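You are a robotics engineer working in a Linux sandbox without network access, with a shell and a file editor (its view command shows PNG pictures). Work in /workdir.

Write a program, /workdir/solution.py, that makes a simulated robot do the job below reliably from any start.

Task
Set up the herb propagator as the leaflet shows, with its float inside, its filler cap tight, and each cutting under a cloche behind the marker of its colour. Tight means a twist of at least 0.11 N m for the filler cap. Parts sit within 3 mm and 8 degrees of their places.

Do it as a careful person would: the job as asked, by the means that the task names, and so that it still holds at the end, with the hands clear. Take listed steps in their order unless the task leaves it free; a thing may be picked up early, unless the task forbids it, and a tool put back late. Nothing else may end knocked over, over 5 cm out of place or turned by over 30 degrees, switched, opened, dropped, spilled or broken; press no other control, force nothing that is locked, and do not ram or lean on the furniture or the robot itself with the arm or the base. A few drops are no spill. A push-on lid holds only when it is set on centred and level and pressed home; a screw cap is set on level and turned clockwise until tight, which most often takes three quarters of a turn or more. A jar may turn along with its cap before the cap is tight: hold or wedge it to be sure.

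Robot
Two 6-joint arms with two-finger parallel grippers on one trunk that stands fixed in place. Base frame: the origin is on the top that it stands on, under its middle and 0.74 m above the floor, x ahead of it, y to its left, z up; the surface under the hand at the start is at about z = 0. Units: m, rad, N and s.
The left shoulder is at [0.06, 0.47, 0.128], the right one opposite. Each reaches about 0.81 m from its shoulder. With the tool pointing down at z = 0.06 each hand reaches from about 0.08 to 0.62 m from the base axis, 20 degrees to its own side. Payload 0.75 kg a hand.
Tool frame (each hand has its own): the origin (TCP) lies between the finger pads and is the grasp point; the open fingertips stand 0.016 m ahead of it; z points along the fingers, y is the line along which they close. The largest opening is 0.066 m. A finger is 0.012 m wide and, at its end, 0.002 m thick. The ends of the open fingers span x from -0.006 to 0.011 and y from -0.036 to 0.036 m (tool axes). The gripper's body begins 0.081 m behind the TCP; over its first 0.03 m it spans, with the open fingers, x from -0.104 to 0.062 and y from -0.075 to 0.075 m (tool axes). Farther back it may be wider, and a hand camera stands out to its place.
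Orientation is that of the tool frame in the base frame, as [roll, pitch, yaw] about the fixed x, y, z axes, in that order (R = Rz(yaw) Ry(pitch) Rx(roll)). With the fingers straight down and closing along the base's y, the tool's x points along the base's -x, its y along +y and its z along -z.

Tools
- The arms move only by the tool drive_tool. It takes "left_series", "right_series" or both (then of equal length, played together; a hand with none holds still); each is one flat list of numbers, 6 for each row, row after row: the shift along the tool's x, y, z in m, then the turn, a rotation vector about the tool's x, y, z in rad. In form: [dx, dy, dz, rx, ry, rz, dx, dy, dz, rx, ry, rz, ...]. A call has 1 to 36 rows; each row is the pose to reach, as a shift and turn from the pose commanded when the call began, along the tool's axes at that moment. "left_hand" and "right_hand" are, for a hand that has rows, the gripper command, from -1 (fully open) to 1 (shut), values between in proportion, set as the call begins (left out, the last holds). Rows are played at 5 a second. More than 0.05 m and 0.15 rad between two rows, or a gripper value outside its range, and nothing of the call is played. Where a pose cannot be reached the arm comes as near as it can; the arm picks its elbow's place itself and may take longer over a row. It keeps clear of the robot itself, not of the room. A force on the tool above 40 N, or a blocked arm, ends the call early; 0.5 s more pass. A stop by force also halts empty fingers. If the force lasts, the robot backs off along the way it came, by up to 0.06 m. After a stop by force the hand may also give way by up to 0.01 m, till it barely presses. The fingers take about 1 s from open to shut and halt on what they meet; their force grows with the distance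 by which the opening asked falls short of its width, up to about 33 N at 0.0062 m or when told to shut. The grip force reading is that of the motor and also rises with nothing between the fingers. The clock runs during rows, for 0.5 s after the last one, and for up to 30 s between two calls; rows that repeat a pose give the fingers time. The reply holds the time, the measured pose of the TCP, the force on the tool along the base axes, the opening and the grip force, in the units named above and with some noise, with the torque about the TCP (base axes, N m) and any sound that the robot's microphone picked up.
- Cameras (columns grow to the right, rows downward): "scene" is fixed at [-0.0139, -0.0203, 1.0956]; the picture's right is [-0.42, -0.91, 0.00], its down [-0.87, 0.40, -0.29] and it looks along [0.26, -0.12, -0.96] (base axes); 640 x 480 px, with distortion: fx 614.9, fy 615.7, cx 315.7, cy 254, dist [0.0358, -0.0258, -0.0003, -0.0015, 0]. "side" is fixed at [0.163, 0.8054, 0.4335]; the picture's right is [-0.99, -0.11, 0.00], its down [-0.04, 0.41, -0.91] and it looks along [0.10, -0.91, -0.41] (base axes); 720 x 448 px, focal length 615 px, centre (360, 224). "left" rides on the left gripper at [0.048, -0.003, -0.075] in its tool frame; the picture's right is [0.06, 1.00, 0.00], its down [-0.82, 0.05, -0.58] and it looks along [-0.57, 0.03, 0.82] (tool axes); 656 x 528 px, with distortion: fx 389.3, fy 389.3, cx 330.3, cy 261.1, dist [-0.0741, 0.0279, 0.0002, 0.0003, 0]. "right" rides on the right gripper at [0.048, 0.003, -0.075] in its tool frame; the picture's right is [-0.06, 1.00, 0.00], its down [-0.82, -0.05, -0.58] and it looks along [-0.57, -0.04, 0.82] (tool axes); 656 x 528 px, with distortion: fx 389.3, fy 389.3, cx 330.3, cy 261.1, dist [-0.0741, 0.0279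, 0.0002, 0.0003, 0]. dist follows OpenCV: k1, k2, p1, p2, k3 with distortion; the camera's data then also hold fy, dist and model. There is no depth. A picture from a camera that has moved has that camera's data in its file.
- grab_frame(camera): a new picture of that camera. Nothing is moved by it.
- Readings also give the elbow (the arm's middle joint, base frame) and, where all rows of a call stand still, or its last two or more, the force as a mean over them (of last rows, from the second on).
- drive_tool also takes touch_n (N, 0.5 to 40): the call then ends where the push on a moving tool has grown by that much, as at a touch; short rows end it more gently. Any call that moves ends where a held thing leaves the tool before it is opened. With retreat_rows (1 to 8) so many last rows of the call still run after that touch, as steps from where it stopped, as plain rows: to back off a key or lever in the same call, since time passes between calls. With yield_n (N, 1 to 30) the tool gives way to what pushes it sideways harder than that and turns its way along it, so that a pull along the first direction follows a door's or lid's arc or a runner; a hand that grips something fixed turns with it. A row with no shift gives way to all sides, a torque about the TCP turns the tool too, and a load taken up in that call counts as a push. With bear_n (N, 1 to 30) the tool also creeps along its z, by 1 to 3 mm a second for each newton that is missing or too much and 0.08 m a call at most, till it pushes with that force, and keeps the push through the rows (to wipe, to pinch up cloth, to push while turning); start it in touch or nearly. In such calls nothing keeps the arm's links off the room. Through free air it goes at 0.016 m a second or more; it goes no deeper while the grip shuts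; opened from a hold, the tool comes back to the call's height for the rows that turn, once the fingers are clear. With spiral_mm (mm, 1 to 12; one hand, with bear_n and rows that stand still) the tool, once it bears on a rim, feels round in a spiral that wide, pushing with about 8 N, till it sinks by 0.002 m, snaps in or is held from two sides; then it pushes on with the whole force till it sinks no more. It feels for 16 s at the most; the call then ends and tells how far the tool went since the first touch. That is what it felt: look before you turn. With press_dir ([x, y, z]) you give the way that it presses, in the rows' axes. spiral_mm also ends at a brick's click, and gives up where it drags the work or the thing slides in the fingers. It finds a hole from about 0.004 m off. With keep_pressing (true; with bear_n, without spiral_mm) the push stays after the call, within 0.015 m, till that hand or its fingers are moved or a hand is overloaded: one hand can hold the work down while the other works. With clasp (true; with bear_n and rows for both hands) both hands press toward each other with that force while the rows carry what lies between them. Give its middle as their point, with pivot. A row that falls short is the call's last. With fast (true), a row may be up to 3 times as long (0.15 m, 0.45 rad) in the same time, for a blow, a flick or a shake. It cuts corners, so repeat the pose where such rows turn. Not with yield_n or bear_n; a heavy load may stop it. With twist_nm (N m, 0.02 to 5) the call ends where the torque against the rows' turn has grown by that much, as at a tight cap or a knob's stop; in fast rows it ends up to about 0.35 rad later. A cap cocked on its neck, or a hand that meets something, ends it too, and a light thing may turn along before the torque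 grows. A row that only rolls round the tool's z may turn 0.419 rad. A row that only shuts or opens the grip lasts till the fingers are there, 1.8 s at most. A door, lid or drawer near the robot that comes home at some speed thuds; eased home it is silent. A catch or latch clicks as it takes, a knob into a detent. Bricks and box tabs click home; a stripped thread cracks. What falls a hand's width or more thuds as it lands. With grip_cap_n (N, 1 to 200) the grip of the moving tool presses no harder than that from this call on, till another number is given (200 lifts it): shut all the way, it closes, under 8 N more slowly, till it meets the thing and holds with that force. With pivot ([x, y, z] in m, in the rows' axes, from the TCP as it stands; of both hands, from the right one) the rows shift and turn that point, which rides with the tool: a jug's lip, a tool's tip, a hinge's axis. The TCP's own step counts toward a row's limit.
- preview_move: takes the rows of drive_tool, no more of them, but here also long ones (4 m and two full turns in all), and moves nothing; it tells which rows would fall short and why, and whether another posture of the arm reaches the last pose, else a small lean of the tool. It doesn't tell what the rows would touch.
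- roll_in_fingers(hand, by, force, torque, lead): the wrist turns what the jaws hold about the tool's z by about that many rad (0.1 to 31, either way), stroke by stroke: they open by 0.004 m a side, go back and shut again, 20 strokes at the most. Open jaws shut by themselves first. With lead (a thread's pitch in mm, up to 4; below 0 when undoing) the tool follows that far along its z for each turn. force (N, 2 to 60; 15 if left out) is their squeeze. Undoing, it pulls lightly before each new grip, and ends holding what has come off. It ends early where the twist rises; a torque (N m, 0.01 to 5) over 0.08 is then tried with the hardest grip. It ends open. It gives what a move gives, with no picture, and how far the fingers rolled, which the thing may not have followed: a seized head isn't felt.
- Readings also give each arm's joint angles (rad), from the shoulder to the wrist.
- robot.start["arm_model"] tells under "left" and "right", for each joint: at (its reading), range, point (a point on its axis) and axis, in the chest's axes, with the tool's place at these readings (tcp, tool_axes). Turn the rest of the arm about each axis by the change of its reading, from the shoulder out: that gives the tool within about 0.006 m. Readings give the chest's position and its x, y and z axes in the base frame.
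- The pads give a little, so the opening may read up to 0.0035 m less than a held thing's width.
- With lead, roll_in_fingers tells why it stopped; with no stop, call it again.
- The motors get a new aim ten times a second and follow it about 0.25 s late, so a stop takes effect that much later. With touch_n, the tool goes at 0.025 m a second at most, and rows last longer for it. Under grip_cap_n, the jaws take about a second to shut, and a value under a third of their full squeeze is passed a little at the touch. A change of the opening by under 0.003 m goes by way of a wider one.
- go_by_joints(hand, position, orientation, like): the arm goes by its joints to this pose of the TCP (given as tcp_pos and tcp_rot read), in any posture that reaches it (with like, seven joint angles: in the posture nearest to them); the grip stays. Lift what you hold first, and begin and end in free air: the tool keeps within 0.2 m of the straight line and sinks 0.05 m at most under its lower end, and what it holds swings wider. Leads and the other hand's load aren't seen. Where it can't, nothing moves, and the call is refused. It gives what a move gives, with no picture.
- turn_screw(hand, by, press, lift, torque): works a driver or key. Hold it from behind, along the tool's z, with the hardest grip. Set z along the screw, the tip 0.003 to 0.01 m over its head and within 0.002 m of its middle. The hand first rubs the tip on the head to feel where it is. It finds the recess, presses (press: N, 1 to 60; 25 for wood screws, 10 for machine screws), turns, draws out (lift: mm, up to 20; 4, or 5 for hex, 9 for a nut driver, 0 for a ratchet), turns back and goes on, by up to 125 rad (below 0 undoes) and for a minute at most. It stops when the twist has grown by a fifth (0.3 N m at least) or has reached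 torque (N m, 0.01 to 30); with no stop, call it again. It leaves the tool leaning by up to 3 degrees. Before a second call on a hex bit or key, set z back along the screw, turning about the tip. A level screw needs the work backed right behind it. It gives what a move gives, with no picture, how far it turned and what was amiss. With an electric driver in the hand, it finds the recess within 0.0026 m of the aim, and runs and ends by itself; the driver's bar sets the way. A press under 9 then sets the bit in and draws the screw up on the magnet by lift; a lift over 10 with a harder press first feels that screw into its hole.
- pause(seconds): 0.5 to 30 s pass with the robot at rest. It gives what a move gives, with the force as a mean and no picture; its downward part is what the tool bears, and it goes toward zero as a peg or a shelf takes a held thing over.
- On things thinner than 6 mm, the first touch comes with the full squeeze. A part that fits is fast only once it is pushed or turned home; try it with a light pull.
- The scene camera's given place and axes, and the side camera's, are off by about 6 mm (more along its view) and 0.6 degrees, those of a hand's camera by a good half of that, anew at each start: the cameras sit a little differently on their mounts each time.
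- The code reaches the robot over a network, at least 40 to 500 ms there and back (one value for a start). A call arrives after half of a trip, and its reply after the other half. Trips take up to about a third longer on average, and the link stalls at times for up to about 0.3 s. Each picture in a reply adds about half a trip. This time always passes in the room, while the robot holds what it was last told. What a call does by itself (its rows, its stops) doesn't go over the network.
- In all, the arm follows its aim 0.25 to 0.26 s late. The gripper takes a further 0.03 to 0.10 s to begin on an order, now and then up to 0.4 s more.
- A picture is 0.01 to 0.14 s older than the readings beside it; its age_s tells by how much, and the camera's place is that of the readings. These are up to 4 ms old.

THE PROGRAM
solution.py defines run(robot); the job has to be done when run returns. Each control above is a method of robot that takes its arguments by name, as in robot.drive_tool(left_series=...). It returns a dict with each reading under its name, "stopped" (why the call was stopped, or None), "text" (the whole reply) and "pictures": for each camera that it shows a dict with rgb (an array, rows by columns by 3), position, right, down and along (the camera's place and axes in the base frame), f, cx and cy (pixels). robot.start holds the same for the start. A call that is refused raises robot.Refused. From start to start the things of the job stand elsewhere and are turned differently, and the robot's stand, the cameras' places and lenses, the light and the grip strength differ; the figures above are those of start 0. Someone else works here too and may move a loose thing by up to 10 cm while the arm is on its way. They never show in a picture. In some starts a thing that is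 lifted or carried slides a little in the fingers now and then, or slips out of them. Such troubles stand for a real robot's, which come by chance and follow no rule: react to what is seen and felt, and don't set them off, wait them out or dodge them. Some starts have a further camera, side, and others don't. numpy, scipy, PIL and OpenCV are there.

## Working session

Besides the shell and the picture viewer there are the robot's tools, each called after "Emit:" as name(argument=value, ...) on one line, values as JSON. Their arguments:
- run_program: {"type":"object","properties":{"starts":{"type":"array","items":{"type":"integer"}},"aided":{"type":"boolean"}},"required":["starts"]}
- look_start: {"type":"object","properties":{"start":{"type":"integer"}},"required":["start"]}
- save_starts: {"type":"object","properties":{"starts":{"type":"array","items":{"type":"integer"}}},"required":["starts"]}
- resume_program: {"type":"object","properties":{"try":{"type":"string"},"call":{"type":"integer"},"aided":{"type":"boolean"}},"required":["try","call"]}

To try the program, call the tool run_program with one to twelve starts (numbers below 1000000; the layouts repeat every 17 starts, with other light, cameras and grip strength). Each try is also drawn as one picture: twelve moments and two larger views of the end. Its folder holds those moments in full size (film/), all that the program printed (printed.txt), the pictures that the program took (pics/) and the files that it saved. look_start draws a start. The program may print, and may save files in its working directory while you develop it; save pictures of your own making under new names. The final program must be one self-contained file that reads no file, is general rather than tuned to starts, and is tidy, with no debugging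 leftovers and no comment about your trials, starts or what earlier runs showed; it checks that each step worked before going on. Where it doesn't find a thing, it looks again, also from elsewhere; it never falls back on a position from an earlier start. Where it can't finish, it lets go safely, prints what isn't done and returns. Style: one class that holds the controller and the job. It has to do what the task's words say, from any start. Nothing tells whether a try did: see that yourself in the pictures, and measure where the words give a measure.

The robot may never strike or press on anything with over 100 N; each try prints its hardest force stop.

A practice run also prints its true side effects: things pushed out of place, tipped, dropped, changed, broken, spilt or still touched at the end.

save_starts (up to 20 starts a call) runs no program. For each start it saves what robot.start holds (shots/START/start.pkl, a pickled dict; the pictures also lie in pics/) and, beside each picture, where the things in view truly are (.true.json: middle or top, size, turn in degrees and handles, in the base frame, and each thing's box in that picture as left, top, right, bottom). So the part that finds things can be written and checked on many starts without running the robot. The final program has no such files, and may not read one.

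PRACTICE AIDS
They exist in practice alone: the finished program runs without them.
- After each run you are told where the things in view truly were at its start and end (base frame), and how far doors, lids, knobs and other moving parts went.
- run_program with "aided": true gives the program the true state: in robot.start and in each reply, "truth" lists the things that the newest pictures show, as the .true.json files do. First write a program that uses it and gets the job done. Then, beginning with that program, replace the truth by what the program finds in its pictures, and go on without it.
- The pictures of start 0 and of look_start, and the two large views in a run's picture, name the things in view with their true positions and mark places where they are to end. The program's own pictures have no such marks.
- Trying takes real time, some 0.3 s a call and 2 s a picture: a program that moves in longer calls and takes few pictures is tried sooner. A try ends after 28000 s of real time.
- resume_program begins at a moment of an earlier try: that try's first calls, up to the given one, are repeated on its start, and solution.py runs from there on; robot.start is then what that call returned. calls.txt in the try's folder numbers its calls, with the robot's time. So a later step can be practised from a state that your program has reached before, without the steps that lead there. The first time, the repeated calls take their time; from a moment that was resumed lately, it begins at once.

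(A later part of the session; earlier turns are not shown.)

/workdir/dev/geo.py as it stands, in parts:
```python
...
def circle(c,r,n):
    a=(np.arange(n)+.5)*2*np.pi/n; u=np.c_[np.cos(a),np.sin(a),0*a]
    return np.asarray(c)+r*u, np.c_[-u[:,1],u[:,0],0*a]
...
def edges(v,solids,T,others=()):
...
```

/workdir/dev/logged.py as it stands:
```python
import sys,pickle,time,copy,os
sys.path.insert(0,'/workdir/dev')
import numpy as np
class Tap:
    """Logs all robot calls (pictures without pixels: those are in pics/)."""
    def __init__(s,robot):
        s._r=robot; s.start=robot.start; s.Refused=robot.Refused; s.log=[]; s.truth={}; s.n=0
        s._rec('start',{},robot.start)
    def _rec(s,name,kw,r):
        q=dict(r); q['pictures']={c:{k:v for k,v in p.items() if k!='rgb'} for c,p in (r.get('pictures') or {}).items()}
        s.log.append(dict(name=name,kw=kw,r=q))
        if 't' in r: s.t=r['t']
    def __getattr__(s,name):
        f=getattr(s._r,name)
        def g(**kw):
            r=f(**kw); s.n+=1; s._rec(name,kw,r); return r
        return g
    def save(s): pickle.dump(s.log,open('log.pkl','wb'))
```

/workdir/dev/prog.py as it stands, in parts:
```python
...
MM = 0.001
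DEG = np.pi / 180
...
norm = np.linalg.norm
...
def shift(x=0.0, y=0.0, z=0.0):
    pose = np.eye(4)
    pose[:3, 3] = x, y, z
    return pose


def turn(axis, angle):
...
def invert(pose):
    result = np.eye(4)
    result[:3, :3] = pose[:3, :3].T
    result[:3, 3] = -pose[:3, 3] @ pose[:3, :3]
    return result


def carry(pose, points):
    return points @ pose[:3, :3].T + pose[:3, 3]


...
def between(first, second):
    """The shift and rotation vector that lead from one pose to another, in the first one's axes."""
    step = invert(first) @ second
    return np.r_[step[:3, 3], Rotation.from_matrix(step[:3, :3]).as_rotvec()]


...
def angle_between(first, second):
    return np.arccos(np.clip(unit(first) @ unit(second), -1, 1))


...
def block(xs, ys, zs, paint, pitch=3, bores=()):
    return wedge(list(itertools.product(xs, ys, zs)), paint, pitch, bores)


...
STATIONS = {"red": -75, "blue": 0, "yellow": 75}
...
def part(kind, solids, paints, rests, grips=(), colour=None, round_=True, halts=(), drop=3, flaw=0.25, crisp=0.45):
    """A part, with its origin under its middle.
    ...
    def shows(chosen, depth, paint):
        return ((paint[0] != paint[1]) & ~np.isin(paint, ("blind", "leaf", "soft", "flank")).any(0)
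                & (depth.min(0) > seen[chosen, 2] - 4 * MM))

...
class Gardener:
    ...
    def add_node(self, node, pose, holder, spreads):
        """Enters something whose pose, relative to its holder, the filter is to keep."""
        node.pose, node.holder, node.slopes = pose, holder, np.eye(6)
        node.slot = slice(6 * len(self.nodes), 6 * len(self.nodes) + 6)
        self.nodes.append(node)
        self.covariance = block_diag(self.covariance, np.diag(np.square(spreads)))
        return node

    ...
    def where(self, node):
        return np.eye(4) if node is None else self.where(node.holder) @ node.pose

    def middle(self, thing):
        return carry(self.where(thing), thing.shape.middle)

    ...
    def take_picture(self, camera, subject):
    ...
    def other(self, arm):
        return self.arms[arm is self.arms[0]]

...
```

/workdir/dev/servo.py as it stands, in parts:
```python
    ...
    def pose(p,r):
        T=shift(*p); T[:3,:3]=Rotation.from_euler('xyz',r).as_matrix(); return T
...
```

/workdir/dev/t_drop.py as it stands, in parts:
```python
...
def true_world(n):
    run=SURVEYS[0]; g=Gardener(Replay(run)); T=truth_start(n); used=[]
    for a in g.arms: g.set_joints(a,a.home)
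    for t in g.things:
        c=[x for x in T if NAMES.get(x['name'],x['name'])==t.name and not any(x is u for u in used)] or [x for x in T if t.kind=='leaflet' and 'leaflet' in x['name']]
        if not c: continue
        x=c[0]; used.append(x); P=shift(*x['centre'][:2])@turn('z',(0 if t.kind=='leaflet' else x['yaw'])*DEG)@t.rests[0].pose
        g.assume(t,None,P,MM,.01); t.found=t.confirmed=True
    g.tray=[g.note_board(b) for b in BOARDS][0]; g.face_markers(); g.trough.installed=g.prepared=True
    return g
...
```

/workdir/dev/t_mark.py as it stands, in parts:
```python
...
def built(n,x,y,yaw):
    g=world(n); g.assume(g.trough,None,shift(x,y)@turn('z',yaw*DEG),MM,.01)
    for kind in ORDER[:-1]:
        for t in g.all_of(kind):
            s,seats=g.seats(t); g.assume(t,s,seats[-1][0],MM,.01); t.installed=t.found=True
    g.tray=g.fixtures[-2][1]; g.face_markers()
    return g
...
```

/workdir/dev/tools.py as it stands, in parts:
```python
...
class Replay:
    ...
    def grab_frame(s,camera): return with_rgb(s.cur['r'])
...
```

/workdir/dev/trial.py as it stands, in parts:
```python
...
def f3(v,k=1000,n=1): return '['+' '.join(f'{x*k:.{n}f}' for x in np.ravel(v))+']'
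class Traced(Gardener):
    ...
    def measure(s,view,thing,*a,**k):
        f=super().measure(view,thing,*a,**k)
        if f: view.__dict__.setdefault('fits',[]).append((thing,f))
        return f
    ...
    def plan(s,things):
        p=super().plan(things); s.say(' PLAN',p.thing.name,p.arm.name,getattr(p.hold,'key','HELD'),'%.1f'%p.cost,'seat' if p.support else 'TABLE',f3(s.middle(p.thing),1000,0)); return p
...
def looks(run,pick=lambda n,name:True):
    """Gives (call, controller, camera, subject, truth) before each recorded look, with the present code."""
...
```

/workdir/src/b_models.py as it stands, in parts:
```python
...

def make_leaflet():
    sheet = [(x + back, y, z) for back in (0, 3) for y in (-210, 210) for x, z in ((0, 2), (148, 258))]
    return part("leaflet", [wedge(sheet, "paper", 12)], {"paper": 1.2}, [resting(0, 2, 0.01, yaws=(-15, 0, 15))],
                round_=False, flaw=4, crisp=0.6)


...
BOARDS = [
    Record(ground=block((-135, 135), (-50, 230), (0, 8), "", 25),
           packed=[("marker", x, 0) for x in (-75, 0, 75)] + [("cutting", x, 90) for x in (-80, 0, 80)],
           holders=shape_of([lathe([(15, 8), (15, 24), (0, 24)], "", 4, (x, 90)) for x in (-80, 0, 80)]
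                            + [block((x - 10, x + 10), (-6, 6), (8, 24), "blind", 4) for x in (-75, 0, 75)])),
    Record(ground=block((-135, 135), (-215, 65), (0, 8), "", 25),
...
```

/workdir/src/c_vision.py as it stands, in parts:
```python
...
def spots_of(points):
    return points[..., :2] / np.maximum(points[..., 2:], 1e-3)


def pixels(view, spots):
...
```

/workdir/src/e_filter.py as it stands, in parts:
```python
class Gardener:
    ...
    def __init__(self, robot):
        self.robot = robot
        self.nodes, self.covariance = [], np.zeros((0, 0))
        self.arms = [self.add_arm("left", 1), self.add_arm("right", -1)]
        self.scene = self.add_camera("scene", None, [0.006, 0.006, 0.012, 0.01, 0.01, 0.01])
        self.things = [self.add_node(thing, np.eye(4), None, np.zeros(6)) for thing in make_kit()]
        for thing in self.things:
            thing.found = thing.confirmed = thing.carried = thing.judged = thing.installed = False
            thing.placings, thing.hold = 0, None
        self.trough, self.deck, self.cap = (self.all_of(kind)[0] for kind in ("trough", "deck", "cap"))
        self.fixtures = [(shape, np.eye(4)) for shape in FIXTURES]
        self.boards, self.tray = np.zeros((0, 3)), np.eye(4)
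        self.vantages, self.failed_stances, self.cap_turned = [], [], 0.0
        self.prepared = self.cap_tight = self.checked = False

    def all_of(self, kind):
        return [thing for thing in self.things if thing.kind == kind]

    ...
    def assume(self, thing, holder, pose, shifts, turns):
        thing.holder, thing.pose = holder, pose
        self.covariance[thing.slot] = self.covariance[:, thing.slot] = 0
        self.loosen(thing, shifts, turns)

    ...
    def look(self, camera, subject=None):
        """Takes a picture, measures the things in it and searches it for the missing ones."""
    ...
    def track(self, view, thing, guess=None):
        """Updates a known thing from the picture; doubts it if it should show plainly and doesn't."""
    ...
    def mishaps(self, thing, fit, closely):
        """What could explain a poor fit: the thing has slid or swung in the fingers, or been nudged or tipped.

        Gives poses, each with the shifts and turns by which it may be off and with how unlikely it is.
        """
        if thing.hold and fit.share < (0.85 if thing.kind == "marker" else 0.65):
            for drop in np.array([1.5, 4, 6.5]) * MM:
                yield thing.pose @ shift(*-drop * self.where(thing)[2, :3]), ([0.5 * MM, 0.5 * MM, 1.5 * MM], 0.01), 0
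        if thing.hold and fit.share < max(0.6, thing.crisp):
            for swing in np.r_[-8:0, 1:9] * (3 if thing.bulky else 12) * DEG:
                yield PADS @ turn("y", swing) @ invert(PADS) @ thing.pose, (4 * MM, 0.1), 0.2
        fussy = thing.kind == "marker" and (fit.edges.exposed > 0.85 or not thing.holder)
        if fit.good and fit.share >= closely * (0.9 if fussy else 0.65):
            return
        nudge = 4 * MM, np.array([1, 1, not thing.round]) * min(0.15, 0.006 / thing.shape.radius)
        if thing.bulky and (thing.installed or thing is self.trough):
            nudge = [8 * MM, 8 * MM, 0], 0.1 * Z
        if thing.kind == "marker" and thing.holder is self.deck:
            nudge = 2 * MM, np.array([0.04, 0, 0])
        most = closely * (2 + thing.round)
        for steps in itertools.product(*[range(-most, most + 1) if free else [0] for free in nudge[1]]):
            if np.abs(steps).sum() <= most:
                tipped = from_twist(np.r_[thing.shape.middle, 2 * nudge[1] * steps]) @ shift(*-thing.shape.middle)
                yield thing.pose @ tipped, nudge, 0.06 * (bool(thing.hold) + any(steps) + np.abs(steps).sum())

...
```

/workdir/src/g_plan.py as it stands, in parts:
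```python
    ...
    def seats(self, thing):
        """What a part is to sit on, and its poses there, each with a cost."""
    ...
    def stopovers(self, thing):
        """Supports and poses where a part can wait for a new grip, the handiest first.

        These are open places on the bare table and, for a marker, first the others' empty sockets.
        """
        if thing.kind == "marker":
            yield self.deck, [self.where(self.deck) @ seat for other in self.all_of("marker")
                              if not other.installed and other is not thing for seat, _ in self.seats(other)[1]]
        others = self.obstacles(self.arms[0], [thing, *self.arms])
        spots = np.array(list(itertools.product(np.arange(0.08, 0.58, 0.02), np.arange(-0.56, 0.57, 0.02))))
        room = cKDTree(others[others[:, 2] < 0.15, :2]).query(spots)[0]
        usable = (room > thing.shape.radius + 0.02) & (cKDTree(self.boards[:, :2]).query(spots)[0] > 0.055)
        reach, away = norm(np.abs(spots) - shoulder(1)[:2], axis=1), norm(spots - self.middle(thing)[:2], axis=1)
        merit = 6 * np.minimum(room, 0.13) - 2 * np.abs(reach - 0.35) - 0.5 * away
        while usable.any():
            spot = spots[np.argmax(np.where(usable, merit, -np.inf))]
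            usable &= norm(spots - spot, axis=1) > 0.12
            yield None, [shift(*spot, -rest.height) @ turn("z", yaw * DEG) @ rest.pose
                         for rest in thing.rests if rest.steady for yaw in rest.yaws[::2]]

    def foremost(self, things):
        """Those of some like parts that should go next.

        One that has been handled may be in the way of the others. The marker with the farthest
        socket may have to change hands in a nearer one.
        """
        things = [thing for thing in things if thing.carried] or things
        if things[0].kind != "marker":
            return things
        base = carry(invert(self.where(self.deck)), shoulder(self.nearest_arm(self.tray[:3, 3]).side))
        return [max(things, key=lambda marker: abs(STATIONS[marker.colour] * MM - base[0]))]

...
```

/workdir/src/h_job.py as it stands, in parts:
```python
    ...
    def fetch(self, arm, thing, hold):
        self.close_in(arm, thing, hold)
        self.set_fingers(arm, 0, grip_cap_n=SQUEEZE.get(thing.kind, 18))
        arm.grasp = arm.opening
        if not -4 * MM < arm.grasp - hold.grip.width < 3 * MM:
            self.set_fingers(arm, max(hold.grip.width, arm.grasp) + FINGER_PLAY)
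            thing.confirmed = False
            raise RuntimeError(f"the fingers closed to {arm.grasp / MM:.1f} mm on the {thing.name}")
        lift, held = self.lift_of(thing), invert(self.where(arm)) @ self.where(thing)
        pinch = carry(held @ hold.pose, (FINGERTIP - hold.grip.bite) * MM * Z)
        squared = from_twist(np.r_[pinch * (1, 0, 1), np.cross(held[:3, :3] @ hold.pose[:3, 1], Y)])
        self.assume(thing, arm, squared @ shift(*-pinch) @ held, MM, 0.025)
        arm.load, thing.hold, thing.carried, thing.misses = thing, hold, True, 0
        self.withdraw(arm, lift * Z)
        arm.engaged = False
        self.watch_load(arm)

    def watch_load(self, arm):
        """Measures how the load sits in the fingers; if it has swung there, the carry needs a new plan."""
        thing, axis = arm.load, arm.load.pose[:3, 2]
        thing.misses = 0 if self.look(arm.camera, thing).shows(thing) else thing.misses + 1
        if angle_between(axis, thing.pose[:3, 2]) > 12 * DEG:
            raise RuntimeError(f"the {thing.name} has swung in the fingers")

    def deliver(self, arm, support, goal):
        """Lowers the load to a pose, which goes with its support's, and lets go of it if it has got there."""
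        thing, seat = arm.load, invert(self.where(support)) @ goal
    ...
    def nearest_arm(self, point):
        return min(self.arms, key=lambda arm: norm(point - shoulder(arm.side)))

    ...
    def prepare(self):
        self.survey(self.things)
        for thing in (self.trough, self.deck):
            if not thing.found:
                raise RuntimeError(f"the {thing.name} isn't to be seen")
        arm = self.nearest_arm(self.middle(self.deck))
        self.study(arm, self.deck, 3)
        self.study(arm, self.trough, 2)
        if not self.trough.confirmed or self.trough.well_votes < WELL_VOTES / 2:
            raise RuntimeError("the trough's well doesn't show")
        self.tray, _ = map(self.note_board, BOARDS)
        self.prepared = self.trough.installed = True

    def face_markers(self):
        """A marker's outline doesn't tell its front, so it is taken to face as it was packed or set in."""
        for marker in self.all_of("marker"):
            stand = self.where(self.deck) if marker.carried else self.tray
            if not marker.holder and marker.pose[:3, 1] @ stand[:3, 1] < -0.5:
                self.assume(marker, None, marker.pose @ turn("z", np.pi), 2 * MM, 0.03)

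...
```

```bash
cd /workdir; sed -n 175,280p src/a_geometry.py; cat dev/trial.py; cat dev/res.sh; cat dev/sol_trial.py; sed -n 80,120p dev/tools.py
```

```text
def wedge(corners, paint, pitch=3, bores=()):
    """A convex solid with eight corners, ordered like those of a box, and upright bores (x, y, r)."""
    corners, pitch = np.array(corners, float) * MM, pitch * MM
    bores = np.reshape(bores, (-1, 3)) * MM
    edges = [stroke(corners[i], corners[i | bit], pitch) for i in range(8) for bit in (1, 2, 4) if not i & bit]
    edges += [ring(np.array([x, y, corners[:, 2].max()]), r, int(8 + r / MM)) for x, y, r in bores]
    counts = [int(norm(corners[bit] - corners[0]) / max(pitch, 4 * MM)) + 2 for bit in (4, 2, 1)]
    grid = np.array(list(itertools.product(*[np.linspace(0, 1, count) for count in counts])))
    grid = grid[(grid % 1 == 0).any(1)]
    skin = np.abs(grid[:, None] - list(itertools.product((1, 0), repeat=3))).prod(2) @ corners
    planes = np.unique(ConvexHull(corners).equations.round(9), axis=0)
    return Record(paint=paint, edges=joined(edges), skin=skin, hull=corners,
                  planes=planes, bores=bores, profile=None)


def block(xs, ys, zs, paint, pitch=3, bores=()):
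    return wedge(list(itertools.product(xs, ys, zs)), paint, pitch, bores)


def lathe(profile, paint, pitch=3, at=(0, 0)):
    """A surface of revolution about an upright axis, from (radius, height) pairs."""
    profile, pitch, axis = np.array(profile, float) * MM, pitch * MM, np.r_[at, 0] * MM
    edges = joined([ring(axis + z * Z, r, int(2 * np.pi * r / pitch) + 3) for r, z in profile if r > 0])
    dense = np.vstack([np.linspace(a, b, int(norm(b - a) / (1.5 * pitch)) + 2)
                       for a, b in zip(profile, profile[1:])])
    skin = np.vstack([ring(axis + z * Z, r, int(5 * r / pitch) + 1)[0] for r, z in np.unique(dense, axis=0)])
    return Record(paint=paint, edges=edges, skin=skin, hull=edges[0], profile=profile, axis=axis, pitch=pitch)


def contour(solid, eye):
    """Points and tangents of all the lines at which a solid may show an edge to the eye."""
    if solid.profile is None:
        return solid.edges
    curves = [solid.edges]
    eye = eye - solid.axis
    bearing, away = np.arctan2(eye[1], eye[0]), max(np.hypot(*eye[:2]), 1e-6)
    for (r0, z0), (r1, z1) in zip(solid.profile, solid.profile[1:]):
        cosine = (r0 + (r1 - r0) * (eye[2] - z0) / (z1 - z0)) / away if z0 != z1 else 1
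        if abs(cosine) < 1:
            for angle in (bearing + np.arccos(cosine), bearing - np.arccos(cosine)):
                spoke = np.array([np.cos(angle), np.sin(angle), 0])
                ends = solid.axis + r0 * spoke + z0 * Z, solid.axis + r1 * spoke + z1 * Z
                curves.append(stroke(*ends, solid.pitch))
    return joined(curves)


def depth_to(solid, eye, rays):
    """How far each ray from the eye runs before it meets the solid."""
    with np.errstate(all="ignore"):
        if solid.profile is None:
            slope = rays @ solid.planes[:, :3].T
            cut = -(solid.planes[:, :3] @ eye + solid.planes[:, 3]) / slope
            enter, leave = np.where(slope < 0, cut, 0).max(1), np.where(slope >= 0, cut, 9).min(1)
            met = (enter > 0) & (enter < leave)
            for x, y, r in solid.bores:
                met &= np.maximum(*[norm(eye[:2] + rays[:, :2] * t[:, None] - (x, y), axis=1)
                                    for t in (enter, leave)]) > r
            return np.where(met, enter, np.inf)
        eye = eye - solid.axis
        depth = np.full(len(rays), np.inf)
        square, mixed, away = (rays[:, :2] ** 2).sum(1), rays[:, :2] @ eye[:2], eye[:2] @ eye[:2]
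        for (r0, z0), (r1, z1) in zip(solid.profile, solid.profile[1:]):
            if z0 == z1:
                t = (z0 - eye[2]) / rays[:, 2]
                r = np.sqrt(away + 2 * mixed * t + square * t * t)
                depth = np.where((t > 0) & (t < depth) & ((r - r0) * (r - r1) <= 0), t, depth)
                continue
            flare = (r1 - r0) / (z1 - z0)
            r = r0 + flare * (eye[2] - z0)
            a, b = square - (flare * rays[:, 2]) ** 2, mixed - r * flare * rays[:, 2]
            root = np.sqrt(b * b - a * (away - r * r))
            for t in ((-b - root) / a, (-b + root) / a):
                z = eye[2] + t * rays[:, 2]
                depth = np.where((t > 0) & (t < depth) & ((z - z0) * (z - z1) <= 0), t, depth)
        return depth


def shape_of(solids):
    skin = np.vstack([solid.skin for solid in solids])
    middle = (skin.min(0) + skin.max(0)) / 2
    return Record(solids=solids, skin=skin, middle=middle, radius=norm(skin - middle, axis=1).max())


def cast(bodies, spots):
    """Depth and paint that a camera sees at the spots (x/z, y/z); bodies are (shape, pose) pairs."""
    rays = np.c_[spots, np.ones(len(spots))]
    directions = unit(rays)
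    depth, paint = np.full(len(rays), np.inf), np.full(len(rays), "", "U6")
    for shape, pose in bodies:
        middle = carry(pose, shape.middle)
        near = np.flatnonzero(middle @ middle - (directions @ middle) ** 2 < shape.radius ** 2 * 1.02)
        if not len(near):
            continue
        eye, local = invert(pose)[:3, 3], rays[near] @ pose[:3, :3]
        for solid in shape.solids:
            found = depth_to(solid, eye, local)
            first = found < depth[near]
            depth[near[first]], paint[near[first]] = found[first], solid.paint
    return depth, paint


"""Dev harness: traces the program into trace.txt, snapshots its state for resume_program."""
import sys,pickle,time,os,traceback,copy
sys.path.insert(0,'/workdir/dev')
from tools import *
from logged import Tap
def f3(v,k=1000,n=1): return '['+' '.join(f'{x*k:.{n}f}' for x in np.ravel(v))+']'
class Traced(Gardener):
    until=1e18; dumps={}; out=None; truth=None; stop_after=None; fits=None
    def say(s,*a):
        r=s.robot
        print(f'{r.n:4d} {getattr(r,"t",0):6.1f}',*a,file=Traced.out,flush=True)
    def snapshot(s,tag):
        if isinstance(s.robot,Tap):
            d={k:v for k,v in s.__dict__.items() if k not in('robot','fits')}
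            os.makedirs('state',exist_ok=True); pickle.dump(d,open(f'state/{s.robot.n}.pkl','wb'))
        s.say('== SNAP',tag,f'cpu {time.process_time():.0f}')
    def call(s,control,**kw):
        r=super().call(control,**kw); s.last=r
        snd=[l for l in r['text'].split('\n') if 'sound' in l.lower() or 'heard' in l.lower()]
        if r['stopped'] or snd or control not in('drive_tool','go_by_joints'): s.say('  !',control,r['stopped'],snd,r.get('fingers rolled',''))
        return r
    def measure(s,view,thing,*a,**k):
        f=super().measure(view,thing,*a,**k)
        if f: view.__dict__.setdefault('fits',[]).append((thing,f))
        return f
    def look(s,camera,subject=None):
        before=None if subject is None else s.where(subject)
        ix=lambda n:None if n is None else [n is m for m in s.nodes].index(True)
        K=('pose','offsets','joints','opening','found','confirmed','installed','carried','well_votes','slopes','gauged')
        Traced.dumps[s.robot.n+1]=dict(cam=ix(camera),subject=ix(subject),cov=s.covariance.copy(),fix=[p for _,p in s.fixtures],nodes=[dict({k:copy.copy(getattr(n,k)) for k in K if hasattr(n,k)},holder=ix(n.holder),load=ix(getattr(n,'load',None))) for n in s.nodes])
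        v=super().look(camera,subject); s.views=getattr(s,'views',0)+1
        if Traced.fits is not None: Traced.fits.append((s.robot.n,v,subject)); v.picture=overlay(s,v,1)
        tr=s.robot.log[-1]['r'].get('truth'); E=errors(s,tr['things'] if isinstance(tr,dict) else tr) if tr else {}
        txt=''
        for t,f in getattr(v,'fits',[]):
            if t is subject or t is s.deck or t is s.trough or (f.plain and not f.good):
                txt+=f' {t.name}:{f.share:.2f}/s{f.surprise:.0f}/e{f.edges.exposed:.2f}{"" if f.good else "X"}'
        if subject is not None:
            i=[t is subject for t in s.things].index(True); d=s.where(subject)@invert(before)
            txt+=' chg'+f3(carry(d,s.middle(subject))-s.middle(subject))+f' tilt{np.degrees(angle_between(s.where(subject)[:3,2],Z)):.1f}'
            if i in E: txt+=' ERR'+f3(E[i][0])+f'{E[i][1]:.0f}'
        s.say(f'  look#{s.views}',camera.name,txt); return v
    def step(s,arm,tool,*a,**k):
        try: return super().step(arm,tool,*a,**k)
        finally:
            W=s.where(arm); s.say('    step',arm.name[0],'z%.1f'%(W[2,3]*1e3),'miss',f3(W[:3,3]-tool[:3,3]),'%.1f'%np.degrees(norm(between(W,tool)[3:])),'F',f3(s.last[arm.name+'_force'],1),'w%.1f'%(arm.opening*1e3),'g%.0f'%s.last[arm.name+'_grasp_force'])
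    def advance(s,arm,goal,*a,**k):
        r=super().advance(arm,goal,*a,**k); s.say('   advance left %.1f'%(r*1e3)); return r
    def travel(s,arm,*a,**k):
        r=super().travel(arm,*a,**k); s.say('   travel',arm.name[0],f3(s.where(arm)[:3,3],1000,0),'w%.1f'%(arm.opening*1e3)); return r
    def set_fingers(s,arm,opening,**k):
        r=super().set_fingers(arm,opening,**k); s.say('   fingers %.1f -> %.1f'%(opening*1e3,arm.opening*1e3),'g%.0f'%s.last[arm.name+'_grasp_force']); return r
    def plan(s,things):
        p=super().plan(things); s.say(' PLAN',p.thing.name,p.arm.name,getattr(p.hold,'key','HELD'),'%.1f'%p.cost,'seat' if p.support else 'TABLE',f3(s.middle(p.thing),1000,0)); return p
    def survey(s,needed):
        r=super().survey(needed); M=[t.name for t in s.things if not t.found],[t.name for t in s.things[1:] if t.found and not t.confirmed]
        if any(M): s.say(' SURVEY missing, doubt',*M)
    def verify(s,thing,*a):
        try: return super().verify(thing,*a)
        finally:
            sup=s.seats(thing)[0]; P=s.relative(sup,thing)[0]
            s.say(' VERIFY',thing.name,thing.installed,f3(P[:3,3]),'rot',f3(between(np.eye(4),P)[3:],57.3))
    def clear_hands(s):
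        s.snapshot(s.undone()[0][0]); prog.print=lambda *a:(s.say(' TROUBLE',*a),isinstance(s.robot,Tap) and 'Setback' not in a[0] and print(a[0][:50])); return super().clear_hands()
    def undone(s):
        U=super().undone()
        if time.time()>Traced.until: return []
        return [] if Traced.stop_after and U and Traced.stop_after in U[0][0] else U
def go_on(g):
    real=g.command_anew; n=[0]
    def skip(*a):
        n[0]+=1
        if n[0]==2: del g.command_anew
    g.command_anew=skip; g.work()
def grade(T):
    """Worst offsets from the truth list."""
    by=lambda n:[x for x in T if NAMES.get(x['name'])==n]; out=[]
    if not by('deck') or not by('trough'): return 'no deck in view'
    def rel(x,ref):
        d=(np.array(x['centre'])-ref['centre'])*1e3; return turn('z',-ref['yaw']*DEG)[:3,:3]@d
    D,TR=by('deck')[0],by('trough')[0]
    want=[('deck',TR,(0,0,41)),('float',TR,(37.5,-30,15)),('cap',D,(-37.5,-34,13))]
    for c,x in STATIONS.items(): want+=[('pot',D,(x,19,-16)),(c+' cutting',D,(x,19,19)),('cloche',D,(x,19,39)),(c+' marker',D,(x,-40,22))]
    for n,ref,p in want:
        e,tilt=min([(norm(rel(x,ref)-p),x['tilt']) for x in by(n)],default=(999,0))
        if e>2 or tilt>5: out.append(f'{n} {e:.1f}/{tilt}')
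    return ', '.join(out) or 'all within 2 mm'
def trial(robot,state=None,todo=None,stop_after=None):
    robot=Tap(robot); Traced.out=open('trace.txt','w'); Traced.stop_after=stop_after
    os.system('cp /workdir/dev/prog.py prog_used.py')
    try:
        if state:
            Traced.until=time.time()+600
            g=Traced.__new__(Traced); g.__dict__.update(pickle.load(open(state,'rb'))); g.robot=robot; open('resumed','w').write(state); [t.__dict__.update(f.__dict__) for t,f in zip(g.things,make_kit())]; (todo or go_on)(g)
        else:
            Traced.until=time.time()+3000; g=Traced(robot); g.work()
        if 'truth' in robot.start: print('GRADE',grade(robot.grab_frame(camera='scene')['truth']))
        print('time %.0f calls %d cpu %.0f'%(robot.t,robot.n,time.process_time()))
    finally: robot.save(); pickle.dump(Traced.dumps,open('looks.pkl','wb'))
class Rerun:
    """Gives the logged replies again, whatever is asked."""
    class Refused(Exception): pass
    def __init__(s,run,until=None):
        s.L=load_log(run); s.start=with_rgb(s.L[0]['r']) if os.path.exists(f'/workdir/runs/{run}/pics/000_scene.png') else None; s.n=0; s.log=s.L[:1]; s.until=until
    def __getattr__(s,name):
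        if name=='t': raise AttributeError
        def g(**kw):
            if s.n==s.until or s.n+1>=len(s.L): raise KeyboardInterrupt
            s.n+=1; e=s.L[s.n]; s.log.append(e)
            if e['name']!=name: print('diverged at',s.n); raise KeyboardInterrupt
            if 't' in e['r']: s.t=e['r']['t']
            return with_rgb(e['r'])
        return g
def rerun(run,snap,until,todo=go_on):
    """Replays a try offline from a snapshot; gives the controller at call `until`."""
    if snap is None: snap=max(int(f[:-4]) for f in os.listdir(f'/workdir/runs/{run}/state') if int(f[:-4])<until)
    r=Rerun(run,until); r.n=snap; Traced.out=open('/workdir/tmp/trace.txt','w'); Traced.fits=[]
    g=Traced.__new__(Traced); g.__dict__.update(pickle.load(open(f'/workdir/runs/{run}/state/{snap}.pkl','rb'))); g.robot=r
    try: todo(g)
    except KeyboardInterrupt: pass
    return g

def looks(run,pick=lambda n,name:True):
    """Gives (call, controller, camera, subject, truth) before each recorded look, with the present code."""
    r=Replay(run); g=Traced(r); D=pickle.load(open(f'/workdir/runs/{run}/looks.pkl','rb')); Traced.out=open('/workdir/tmp/trace.txt','w')
    for n,d in D.items():
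        subject=None if d['subject'] is None else g.nodes[d['subject']]
        if n>=len(r.L) or not pick(n,subject.name if subject else ''): continue
        for node,v in zip(g.nodes,d['nodes']):
            node.__dict__.update({k:copy.copy(x) for k,x in v.items() if k!='load'}); node.holder=None if v['holder'] is None else g.nodes[v['holder']]
            if hasattr(node,'offsets'): node.load=None if v['load'] is None else g.nodes[v['load']]
        for t in g.things: t.hold=any(t is a.load for a in g.arms) or None
        if 'gauged' not in d['nodes'][1]:
            for a in g.arms: a.gauged=g.trough.installed
        g.covariance=d['cov'].copy(); g.fixtures=list(zip(FIXTURES+[b.holders for b in BOARDS],d['fix']))
        r.cur=r.L[n]; r.log=[r.L[n]]; r.n=n; T=r.L[n]['r'].get('truth')
        yield n,g,g.nodes[d['cam']],subject,(T['things'] if isinstance(T,dict) else T)
#!/bin/bash
# res.sh run call : makes solution.py resume from that snapshot
/workdir/build.sh
printf 'import sys; sys.path.insert(0,"/workdir/dev")\nfrom trial import *\ndef run(robot):\n    trial(robot,state="/workdir/runs/%s/state/%s.pkl")\n' $1 $2 > /workdir/solution.py
import sys; sys.path.insert(0,'/workdir/dev')
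from trial import *
def run(robot):
    trial(robot)
        f=super().measure(view,thing,*a,**k)
        if not hasattr(s,'fits'): s.fits=[]
        if f: s.fits.append((view,thing,f))
        return f
```

```bash
cd /workdir; sed -n 215,275p src/c_vision.py; ls -d runs/04[3-6]* | tr '\n' ' '; cat > dev/t_rack0.py <<'EOF'
from trial import *
ims=[]
for run in sorted(glob.glob('/workdir/runs/04[56]_*')):
    run=run.split('/')[-1]
    for n,g,cam,sub,T in looks(run,lambda n,name:'marker' in name):
        if sub.hold and g.middle(sub)[2]<0.085:
            v=g.take_picture(cam,sub); P=g.where(sub)[:3,3].copy(); P[2]=.024
            p=pixels(v,spots_of(carry(invert(g.where(cam)),P))).astype(int)
            rgb=g.robot.grab_frame(cam.name)['pictures'][cam.name]['rgb']
            c=rgb[max(p[1]-60,0):p[1]+50,max(p[0]-55,0):p[0]+55,::-1]
            ims.append(cv2.resize(np.ascontiguousarray(c),(230,230),interpolation=cv2.INTER_CUBIC)); break
ims+= [ims[0]*0]*(-len(ims)%6)
cv2.imwrite('/workdir/tmp/m.png',np.vstack([np.hstack(ims[i:i+6]) for i in range(0,len(ims),6)]))
EOF
cd dev; timeout 300 python t_rack0.py
```

```text
        found &= ~hidden
        target = (edges.spots * edges.normals).sum(1) + offset / view.f
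        for scale in np.array([2, 2, 1, 1]) * max(span / 5, 0.7):
            seen = carry(pose, edges.points)
            level = (spots_of(seen) * edges.normals).sum(1)
            miss = (target - level) * view.f
            pull = (np.c_[edges.normals, -level] / seen[:, 2:] * view.f) @ pose[:3, :3]
            slopes = np.c_[pull, np.cross(edges.points, pull)]
            weight = found / (1 + (miss / scale) ** 2) ** 2 / (2 * scale) ** 2
            information = slopes.T @ (slopes * weight[:, None])
            push = slopes.T @ (weight * miss) - prior @ between(expected, pose)
            pose = pose @ from_twist(np.linalg.solve(information + prior, push))
    change = between(expected, pose)
    matched = found & (np.abs(miss) < max(1.2, 0.5 * MM * view.f / seen[:, 2].mean()))
    return Record(pose=pose, information=information, evidence=(information + prior) @ change, edges=edges,
                  surprise=change @ prior @ change, matched=matched, share=matched.mean() / (1 - 0.7 * hidden.mean()))


def fit_outline(view, shape, expected, spread, others, guess=None):
    """Fits a shape that is expected at a pose with a covariance; None if too little of it is in sight."""
    reaches = [4]
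    if guess is None:
        middle = carry(expected, shape.middle)
        lever, scale = adjoint(invert(shift(*middle)) @ expected), view.f / max(middle[2], 0.06)
        variances = np.diag(lever @ spread @ lever.T)
        slack, swing = scale * np.sqrt([9 * variances[:2].max(), 4 * variances[3:].max() * shape.radius ** 2])
        guess, edges = expected, visible_edges(view, shape, expected, others)
        if len(edges.points) < 12:
            return None
        if slack > 3:
            spin = 2 * np.sqrt(spread[5, 5])
            count = min(int(spin * shape.radius * scale / 3), 7)
            poses = [expected @ shift(*shape.middle) @ turn("z", spin * i / max(count, 1)) @ shift(*-shape.middle)
                     for i in range(-count, count + 1)]
            guess = max((slide_edges(view, edges, pose, min(slack, 70)) for pose in poses), key=first_of)[1]
        if swing > 2:
            reaches.append(4 + swing)
    fits = [snap_outline(view, shape, guess, expected, np.linalg.inv(spread), others, reach) for reach in reaches]
    return max(filter(None, fits), key=lambda fit: fit.share - 0.005 * fit.surprise, default=None)


def fit_noise(view, fit, flaw):
    """The covariance that blur, glare and flaws of the model leave in a fitted pose."""
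    middle = fit.edges.points.mean(0)
    sight = middle - invert(fit.pose)[:3, 3]
    size = 2 * norm(fit.edges.points - middle, axis=1).mean()
    flaw = (0.3 * norm(sight) / view.f + flaw) / fit.share ** 2
    noise = np.diag(np.repeat([flaw, flaw / size + 0.001], 3) ** 2)
    noise[:3, :3] += np.outer(sight, sight) * (flaw / size) ** 2
    lever = adjoint(shift(*middle))
    return lever @ noise @ lever.T


def match_silhouettes(view, thing, poses, free, slack):
    """Slides the thing's silhouette over the picture by up to `slack`, for poses that share a line of sight.

    Returns, for each pose, how well the silhouette fits at best and the spot where its middle then is.
    """
    middle = carry(poses[0], thing.shape.middle)
    half = 30 if thing.kind in ("deck", "marker", "float") else 16
    pitch = 1.15 * thing.shape.radius * norm(middle) / middle[2] ** 2 / half
runs/043_start156 runs/043_start164 runs/044_start139 runs/045_start170 runs/045_start172 runs/045_start173 runs/045_start175 runs/045_start177 runs/045_start181 runs/045_start182 runs/045_start185 runs/046_start154 runs/046_start157 runs/046_start159 runs/046_start161 runs/046_start162 runs/046_start163 runs/046_start166 runs/046_start167 runs/046_start169 runs/046_start175 
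```

View /workdir/tmp/m.png

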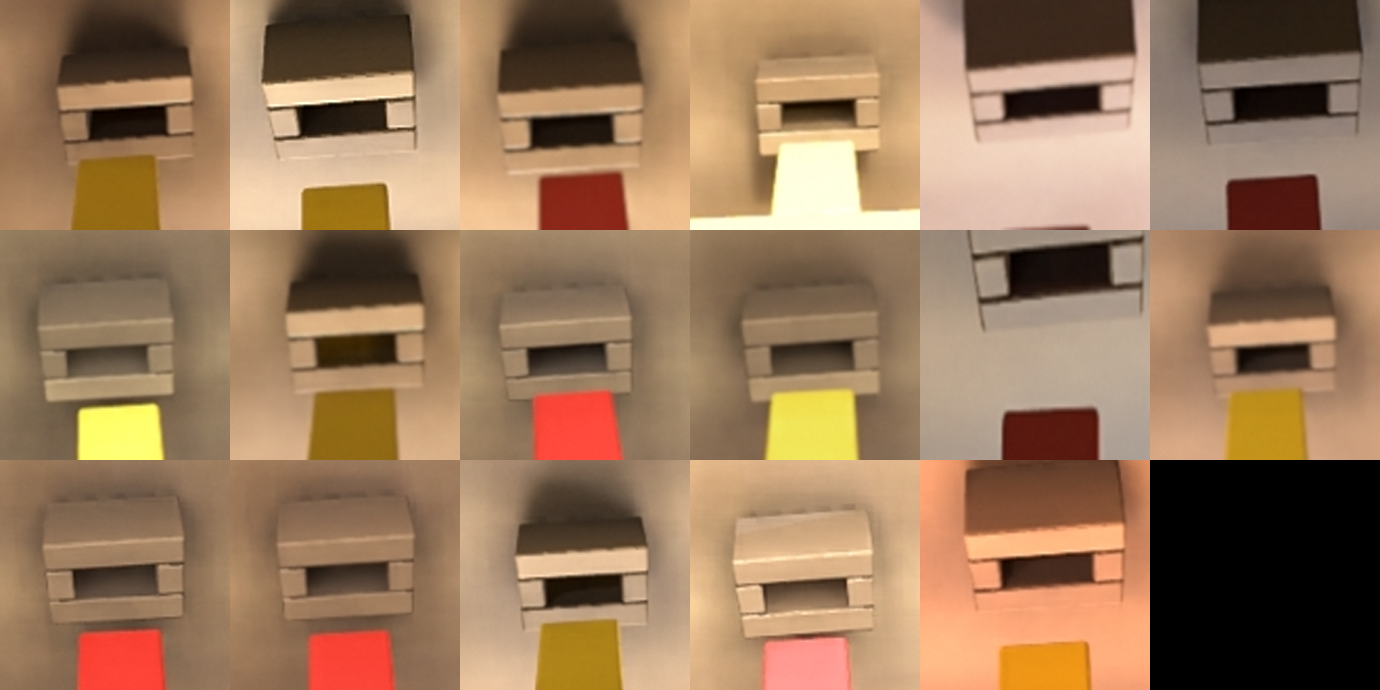

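```bash
cd /workdir; cat > dev/t_rack1.py <<'EOF'
from trial import *
def make_rack(a=6.6,b=2.6):
    solids=[block((x-w,x+w),(-d,d),(z-.01,z),paint,1) for x in STATIONS.values() for w,d,z,paint in ((9.6,5.6,23.8,"soft"),(9,5,23.82,"bright"),(a,b,23.84,"plain"))]
    return part("rack",solids,{},[],round_=False)
ims=[]
for run in sorted(glob.glob('/workdir/runs/04[56]_*')):
    run=run.split('/')[-1]; last=None
    N=[n for n,g,cam,sub,T in looks(run,lambda n,name:'marker' in name) if sub.hold and g.middle(sub)[2]<0.085]
    for n,g,cam,sub,T in looks(run,lambda n,name:n in N[-1:]):
        v=g.take_picture(cam,sub); r=g.add_node(make_rack(),g.fixtures[-2][1],None,[.005,.005,.001,.003,.003,.03])
        f=g.measure(v,r)
        if not f: print(run,'none'); continue
        P=g.where(cam)@f.pose
        print(run,n,'share %.2f s%.0f e%.2f'%(f.share,f.surprise,f.edges.exposed),f3(between(r.pose,P)[:3]),f3(between(r.pose,P)[3:],57.3))
        seen=carry(f.pose,f.edges.points); Q=pixels(v,spots_of(seen)); x=np.round((invert(P)@g.where(sub))[0,3]/.075)*.075
        p=pixels(v,spots_of(carry(f.pose,np.array([x,0,.024])))).astype(int); lo=np.maximum(p-46,0)
        c=cv2.resize(np.ascontiguousarray(v.rgb[lo[1]:lo[1]+92,lo[0]:lo[0]+92,::-1]).astype(np.uint8),(230,230),interpolation=cv2.INTER_CUBIC)
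        for q,m in zip(Q,f.matched): cv2.circle(c,tuple(int(round(u)) for u in (q-lo+.5)*2.5-.5),1,(255,255,0) if m else (255,0,255),-1)
        ims.append(c)
ims+= [ims[0]*0]*(-len(ims)%6)
cv2.imwrite('/workdir/tmp/m.png',np.vstack([np.hstack(ims[i:i+6]) for i in range(0,len(ims),6)]))
EOF
cd dev; timeout 400 python t_rack1.py
```

```text
045_start170 805 share 1.00 s1 e1.00 [0.4 -1.1 -1.3] [0.0 0.0 -0.1]
045_start172 812 share 0.84 s0 e1.00 [1.9 -2.1 0.4] [0.0 -0.0 0.0]
045_start173 906 share 1.00 s0 e0.67 [1.6 -0.8 -0.7] [0.0 0.0 0.2]
045_start177 919 share 0.83 s0 e1.00 [0.9 -1.5 0.3] [0.0 -0.0 -0.1]
045_start181 835 share 1.00 s0 e0.67 [0.0 -0.4 -0.4] [0.0 0.0 0.7]
045_start182 1008 share 1.00 s0 e0.67 [-0.7 -0.5 -0.6] [0.0 0.0 0.2]
045_start185 987 share 1.00 s0 e1.00 [0.5 0.2 -0.7] [-0.0 0.0 0.2]
046_start154 786 share 1.00 s1 e1.00 [-0.1 -0.1 -1.2] [0.0 -0.0 -0.0]
046_start157 825 share 1.00 s1 e0.65 [-0.9 -0.7 -1.4] [-0.0 0.1 -0.2]
046_start159 867 share 1.00 s1 e1.00 [-0.8 0.3 -0.9] [-0.0 -0.0 -0.2]
046_start161 814 share 1.00 s1 e0.67 [0.3 0.1 -1.1] [0.0 0.1 0.5]
046_start162 875 share 1.00 s0 e1.00 [-0.3 -0.2 0.7] [0.0 -0.1 0.0]
046_start163 905 share 1.00 s1 e0.67 [-1.4 0.3 -1.5] [-0.0 0.1 -0.2]
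046_start166 785 share 1.00 s1 e0.67 [0.6 0.2 -1.3] [-0.0 0.0 0.0]
046_start167 844 share 1.00 s0 e1.00 [-0.8 -0.6 -0.6] [0.0 0.0 -0.3]
046_start169 886 share 0.99 s1 e0.67 [-4.1 -0.9 -0.6] [-0.0 0.0 -1.1]
046_start175 969 share 1.00 s1 e0.49 [0.0 -0.8 -1.3] [0.0 -0.0 0.2]
```

View /workdir/tmp/m.png

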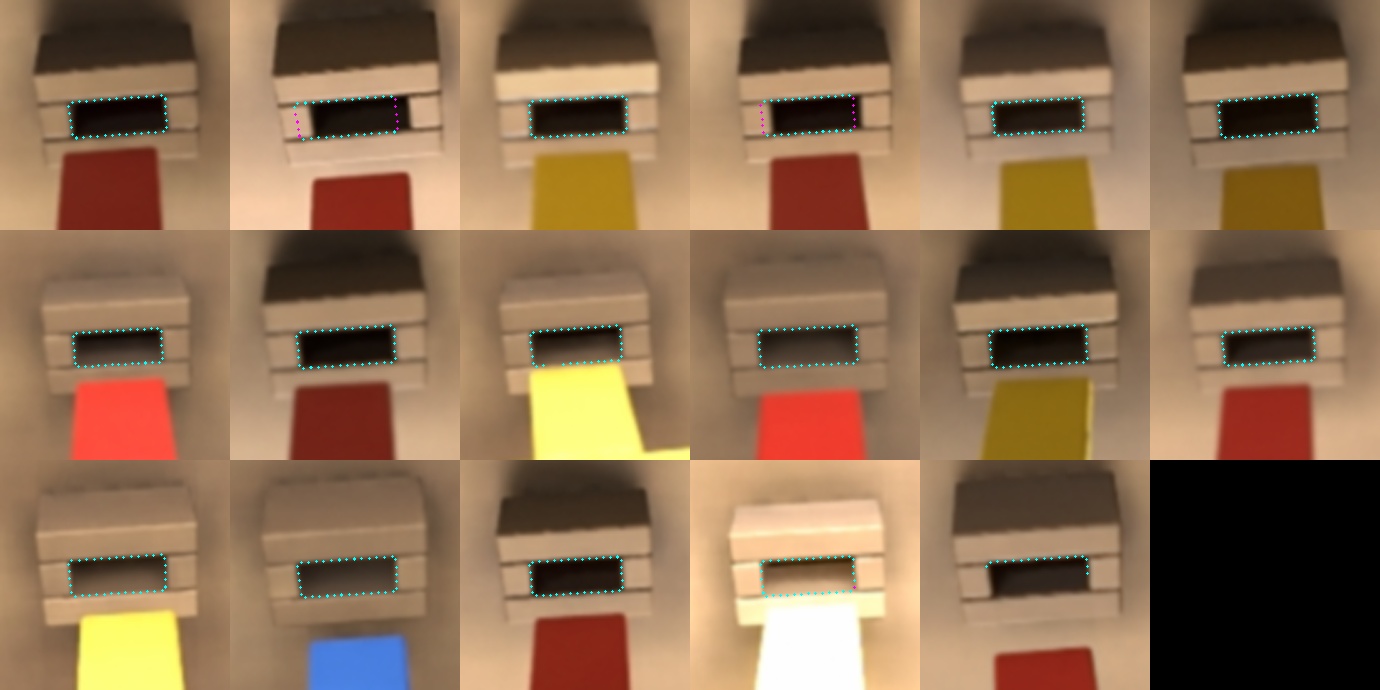

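```bash
cd /workdir; cat build.sh; cat dev/ed.py; grep -n "self.tray" src/*; cd dev; python - <<'EOF'
from ed import sub
sub('b_models.py','''def make_leaflet():''','''def make_tray():
    """Of the tray, only the slots in which the markers were packed stand out."""
    layers = (9.6, 5.6, 23, "soft"), (9, 5, 23.02, "bright"), (6.6, 2.6, 23.04, "plain")
    solids = [block((x - length, x + length), (-width, width), (z - 0.01, z), paint, 1)
              for x in STATIONS.values() for length, width, z, paint in layers]
    return part("tray", solids, {}, [], round_=False, crisp=0.8)


def make_leaflet():''')
sub('e_filter.py','''        for thing in self.things:
            thing.found = thing.confirmed = thing.carried''','''        self.tray = self.add_node(make_tray(), np.eye(4), None, np.zeros(6))
        for thing in [*self.things, self.tray]:
            thing.found = thing.confirmed = thing.carried''',
'''        self.boards, self.tray = np.zeros((0, 3)), np.eye(4)
''','''        self.boards = np.zeros((0, 3))
''',
'''        fussy = thing.kind == "marker"''','''        if thing is self.tray and fit.share < 0.95:
            for rise in np.array([-3, -1.5, 1.5, 3]) * MM:
                yield shift(z=rise) @ thing.pose, ([MM, MM, 0], 0), 0
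        fussy = thing.kind == "marker"''')
sub('g_plan.py','''        These are open places on the bare table and, for a marker, first the others' empty sockets.
        """
        if thing.kind == "marker":
            yield self.deck, [self.where(self.deck) @ seat for other in self.all_of("marker")
                              if not other.installed and other is not thing for seat, _ in self.seats(other)[1]]
''','''        These are open places on the bare table and, for a marker, first the others' empty sockets
        and the tray's empty slots.
        """
        if thing.kind == "marker":
            fellows = [other for other in self.all_of("marker") if other is not thing]
            yield self.deck, [self.where(self.deck) @ seat for other in fellows if not other.installed
                              for seat, _ in self.seats(other)[1]]
            slots = [self.where(self.tray) @ shift(x * MM) @ turn("z", yaw) @ thing.rests[0].pose
                     for x in STATIONS.values() for yaw in (0, np.pi)]
            yield self.tray, [slot for slot in slots
                              if all(norm((slot - self.where(other))[:3, 3]) > 0.03 for other in fellows)]
''','self.nearest_arm(self.tray[:3, 3])','self.nearest_arm(self.middle(self.tray))')
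sub('h_job.py','''        self.tray, _ = map(self.note_board, BOARDS)
''','''        tray, _ = map(self.note_board, BOARDS)
        self.assume(self.tray, None, tray, 2 * MM, [0.003, 0.003, 0.015])
''',
'''            stand = self.where(self.deck) if marker.carried else self.tray
''','''            stand = self.where(self.deck if marker.carried else self.tray)
''',
'''    def watch_load(self, arm):
        """Measures how the load sits in the fingers; if it has swung there, the carry needs a new plan."""
        thing, axis = arm.load, arm.load.pose[:3, 2]
        thing.misses = 0 if self.look(arm.camera, thing).shows(thing) else thing.misses + 1
        if angle_between(axis, thing.pose[:3, 2]) > 12 * DEG:
            raise RuntimeError(f"the {thing.name} has swung in the fingers")
''','''    def watch_load(self, arm):
        """Gives a view of how the load sits in the fingers; if it has swung there, the carry needs a new plan."""
        thing, axis = arm.load, arm.load.pose[:3, 2]
        view = self.look(arm.camera, thing)
        thing.misses = 0 if view.shows(thing) else thing.misses + 1
        if angle_between(axis, thing.pose[:3, 2]) > 12 * DEG:
            raise RuntimeError(f"the {thing.name} has swung in the fingers")
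        return view
''',
'''            self.watch_load(arm)
            if support and not support.confirmed:''','''            view = self.watch_load(arm)
            if support is self.tray:
                self.track(view, support)
                support.confirmed |= view.shows(support)
            if support and not support.confirmed:''')
EOF
cd ..; ./build.sh; python dev/lint.py
sed -i 's/g.tray=\[g.note_board(b) for b in BOARDS\]\[0\]/g.tray.pose=[g.note_board(b) for b in BOARDS][0]/' dev/t_drop.py dev/t_plan.py; sed -i 's/g.tray=g.fixtures/g.tray.pose=g.fixtures/' dev/t_mark.py
cat > dev/t_rack2.py <<'EOF'
from trial import *
for run in sorted(glob.glob('/workdir/runs/04[56]_*')):
    run=run.split('/')[-1]; out=[]
    for n,g,cam,sub,T in looks(run,lambda n,name:'marker' in name):
        if not(sub.hold and g.middle(sub)[2]<0.085): continue
        g.covariance=block_diag(g.covariance,np.zeros((6,6))); P=g.fixtures[-2][1]
        g.assume(g.tray,None,P,2*MM,[.003,.003,.015]); v=g.take_picture(cam,sub); g.track(v,g.tray); f=g.measure(v,g.tray)
        out.append(('%.2f'%f.share if f else 'None')+('' if v.shows(g.tray) else 'X')+f3(between(P,g.tray.pose)[:3]))
    print(run,*out)
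EOF
cd dev; timeout 500 python t_rack2.py
```

```text
#!/bin/bash
cd /workdir && cat src/?_*.py > dev/prog.py
def sub(path,*pairs):
    path='/workdir/src/'+path if '/' not in path else path
    s=open(path).read()
    for a,b in zip(pairs[::2],pairs[1::2]):
        assert s.count(a)==1,(s.count(a),a)
        s=s.replace(a,b)
    open(path,'w').write(s)
src/e_filter.py:15:        self.boards, self.tray = np.zeros((0, 3)), np.eye(4)
src/g_plan.py:102:        base = carry(invert(self.where(self.deck)), shoulder(self.nearest_arm(self.tray[:3, 3]).side))
src/h_job.py:265:        self.tray, _ = map(self.note_board, BOARDS)
src/h_job.py:271:            stand = self.where(self.deck) if marker.carried else self.tray
unused function run
unused function __init__
045_start170 0.98[0.2 -0.7 -0.3] 1.00[0.3 -0.6 -0.5] 1.00[0.2 -0.5 -0.4]
045_start172 0.95[0.1 -0.5 -0.3] NoneX[0.0 0.0 0.0] NoneX[0.0 0.0 0.0]
045_start173 0.94[0.7 -0.3 0.1] 1.00[1.0 -0.3 -0.0] 1.00[1.0 -0.4 0.0]
045_start175
045_start177 NoneX[0.0 0.0 0.0] NoneX[0.0 0.0 0.0] 0.92[0.1 -0.4 -0.2]
045_start181 0.90[0.3 -0.3 0.1] 1.00[0.2 0.1 0.2] 1.00[0.1 -0.3 0.2]
045_start182 0.87[-0.7 -0.5 -0.0] 1.00[-0.5 -0.4 0.1] 1.00[-0.4 -0.3 0.1]
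045_start185 NoneX[0.0 0.0 0.0] 0.97[0.5 0.4 -0.2] 1.00[0.3 0.1 0.1]
046_start154 0.90[-0.5 0.1 -0.5] 0.92[-0.6 -0.2 -0.5] 1.00[-0.1 -0.1 -0.4]
046_start157 NoneX[0.0 0.0 0.0] 1.00[-0.9 -0.2 -0.3] 1.00[-0.6 -0.4 -0.5]
046_start159 0.98[-0.9 0.5 -0.2] NoneX[0.0 0.0 0.0] 1.00[-0.6 0.2 -0.2]
046_start161 NoneX[0.0 0.0 0.0] 1.00[0.4 0.2 -0.2] 1.00[0.2 -0.0 -0.3]
046_start162 1.00[-0.9 -0.4 0.4] 1.00[-0.7 -0.2 0.8] 1.00[-0.3 -0.1 1.2]
046_start163 NoneX[0.0 0.0 0.0] 1.00[-0.7 0.1 -0.3] 1.00[-0.9 0.1 -0.7]
046_start166 NoneX[0.0 0.0 0.0] 1.00[0.3 0.2 -0.4] 1.00[0.4 0.1 -0.4]
046_start167 0.98[-0.1 -0.5 -0.2] 0.98[-0.3 -0.1 -0.0] 1.00[-0.5 -0.3 0.1]
046_start169 0.70X[0.0 0.0 0.0] 1.00[-2.5 -0.5 0.4] 1.00[-2.7 -0.5 -0.0]
046_start175 NoneX[0.0 0.0 0.0] NoneX[0.0 0.0 0.0] 1.00[-0.1 -0.3 -0.7]
```

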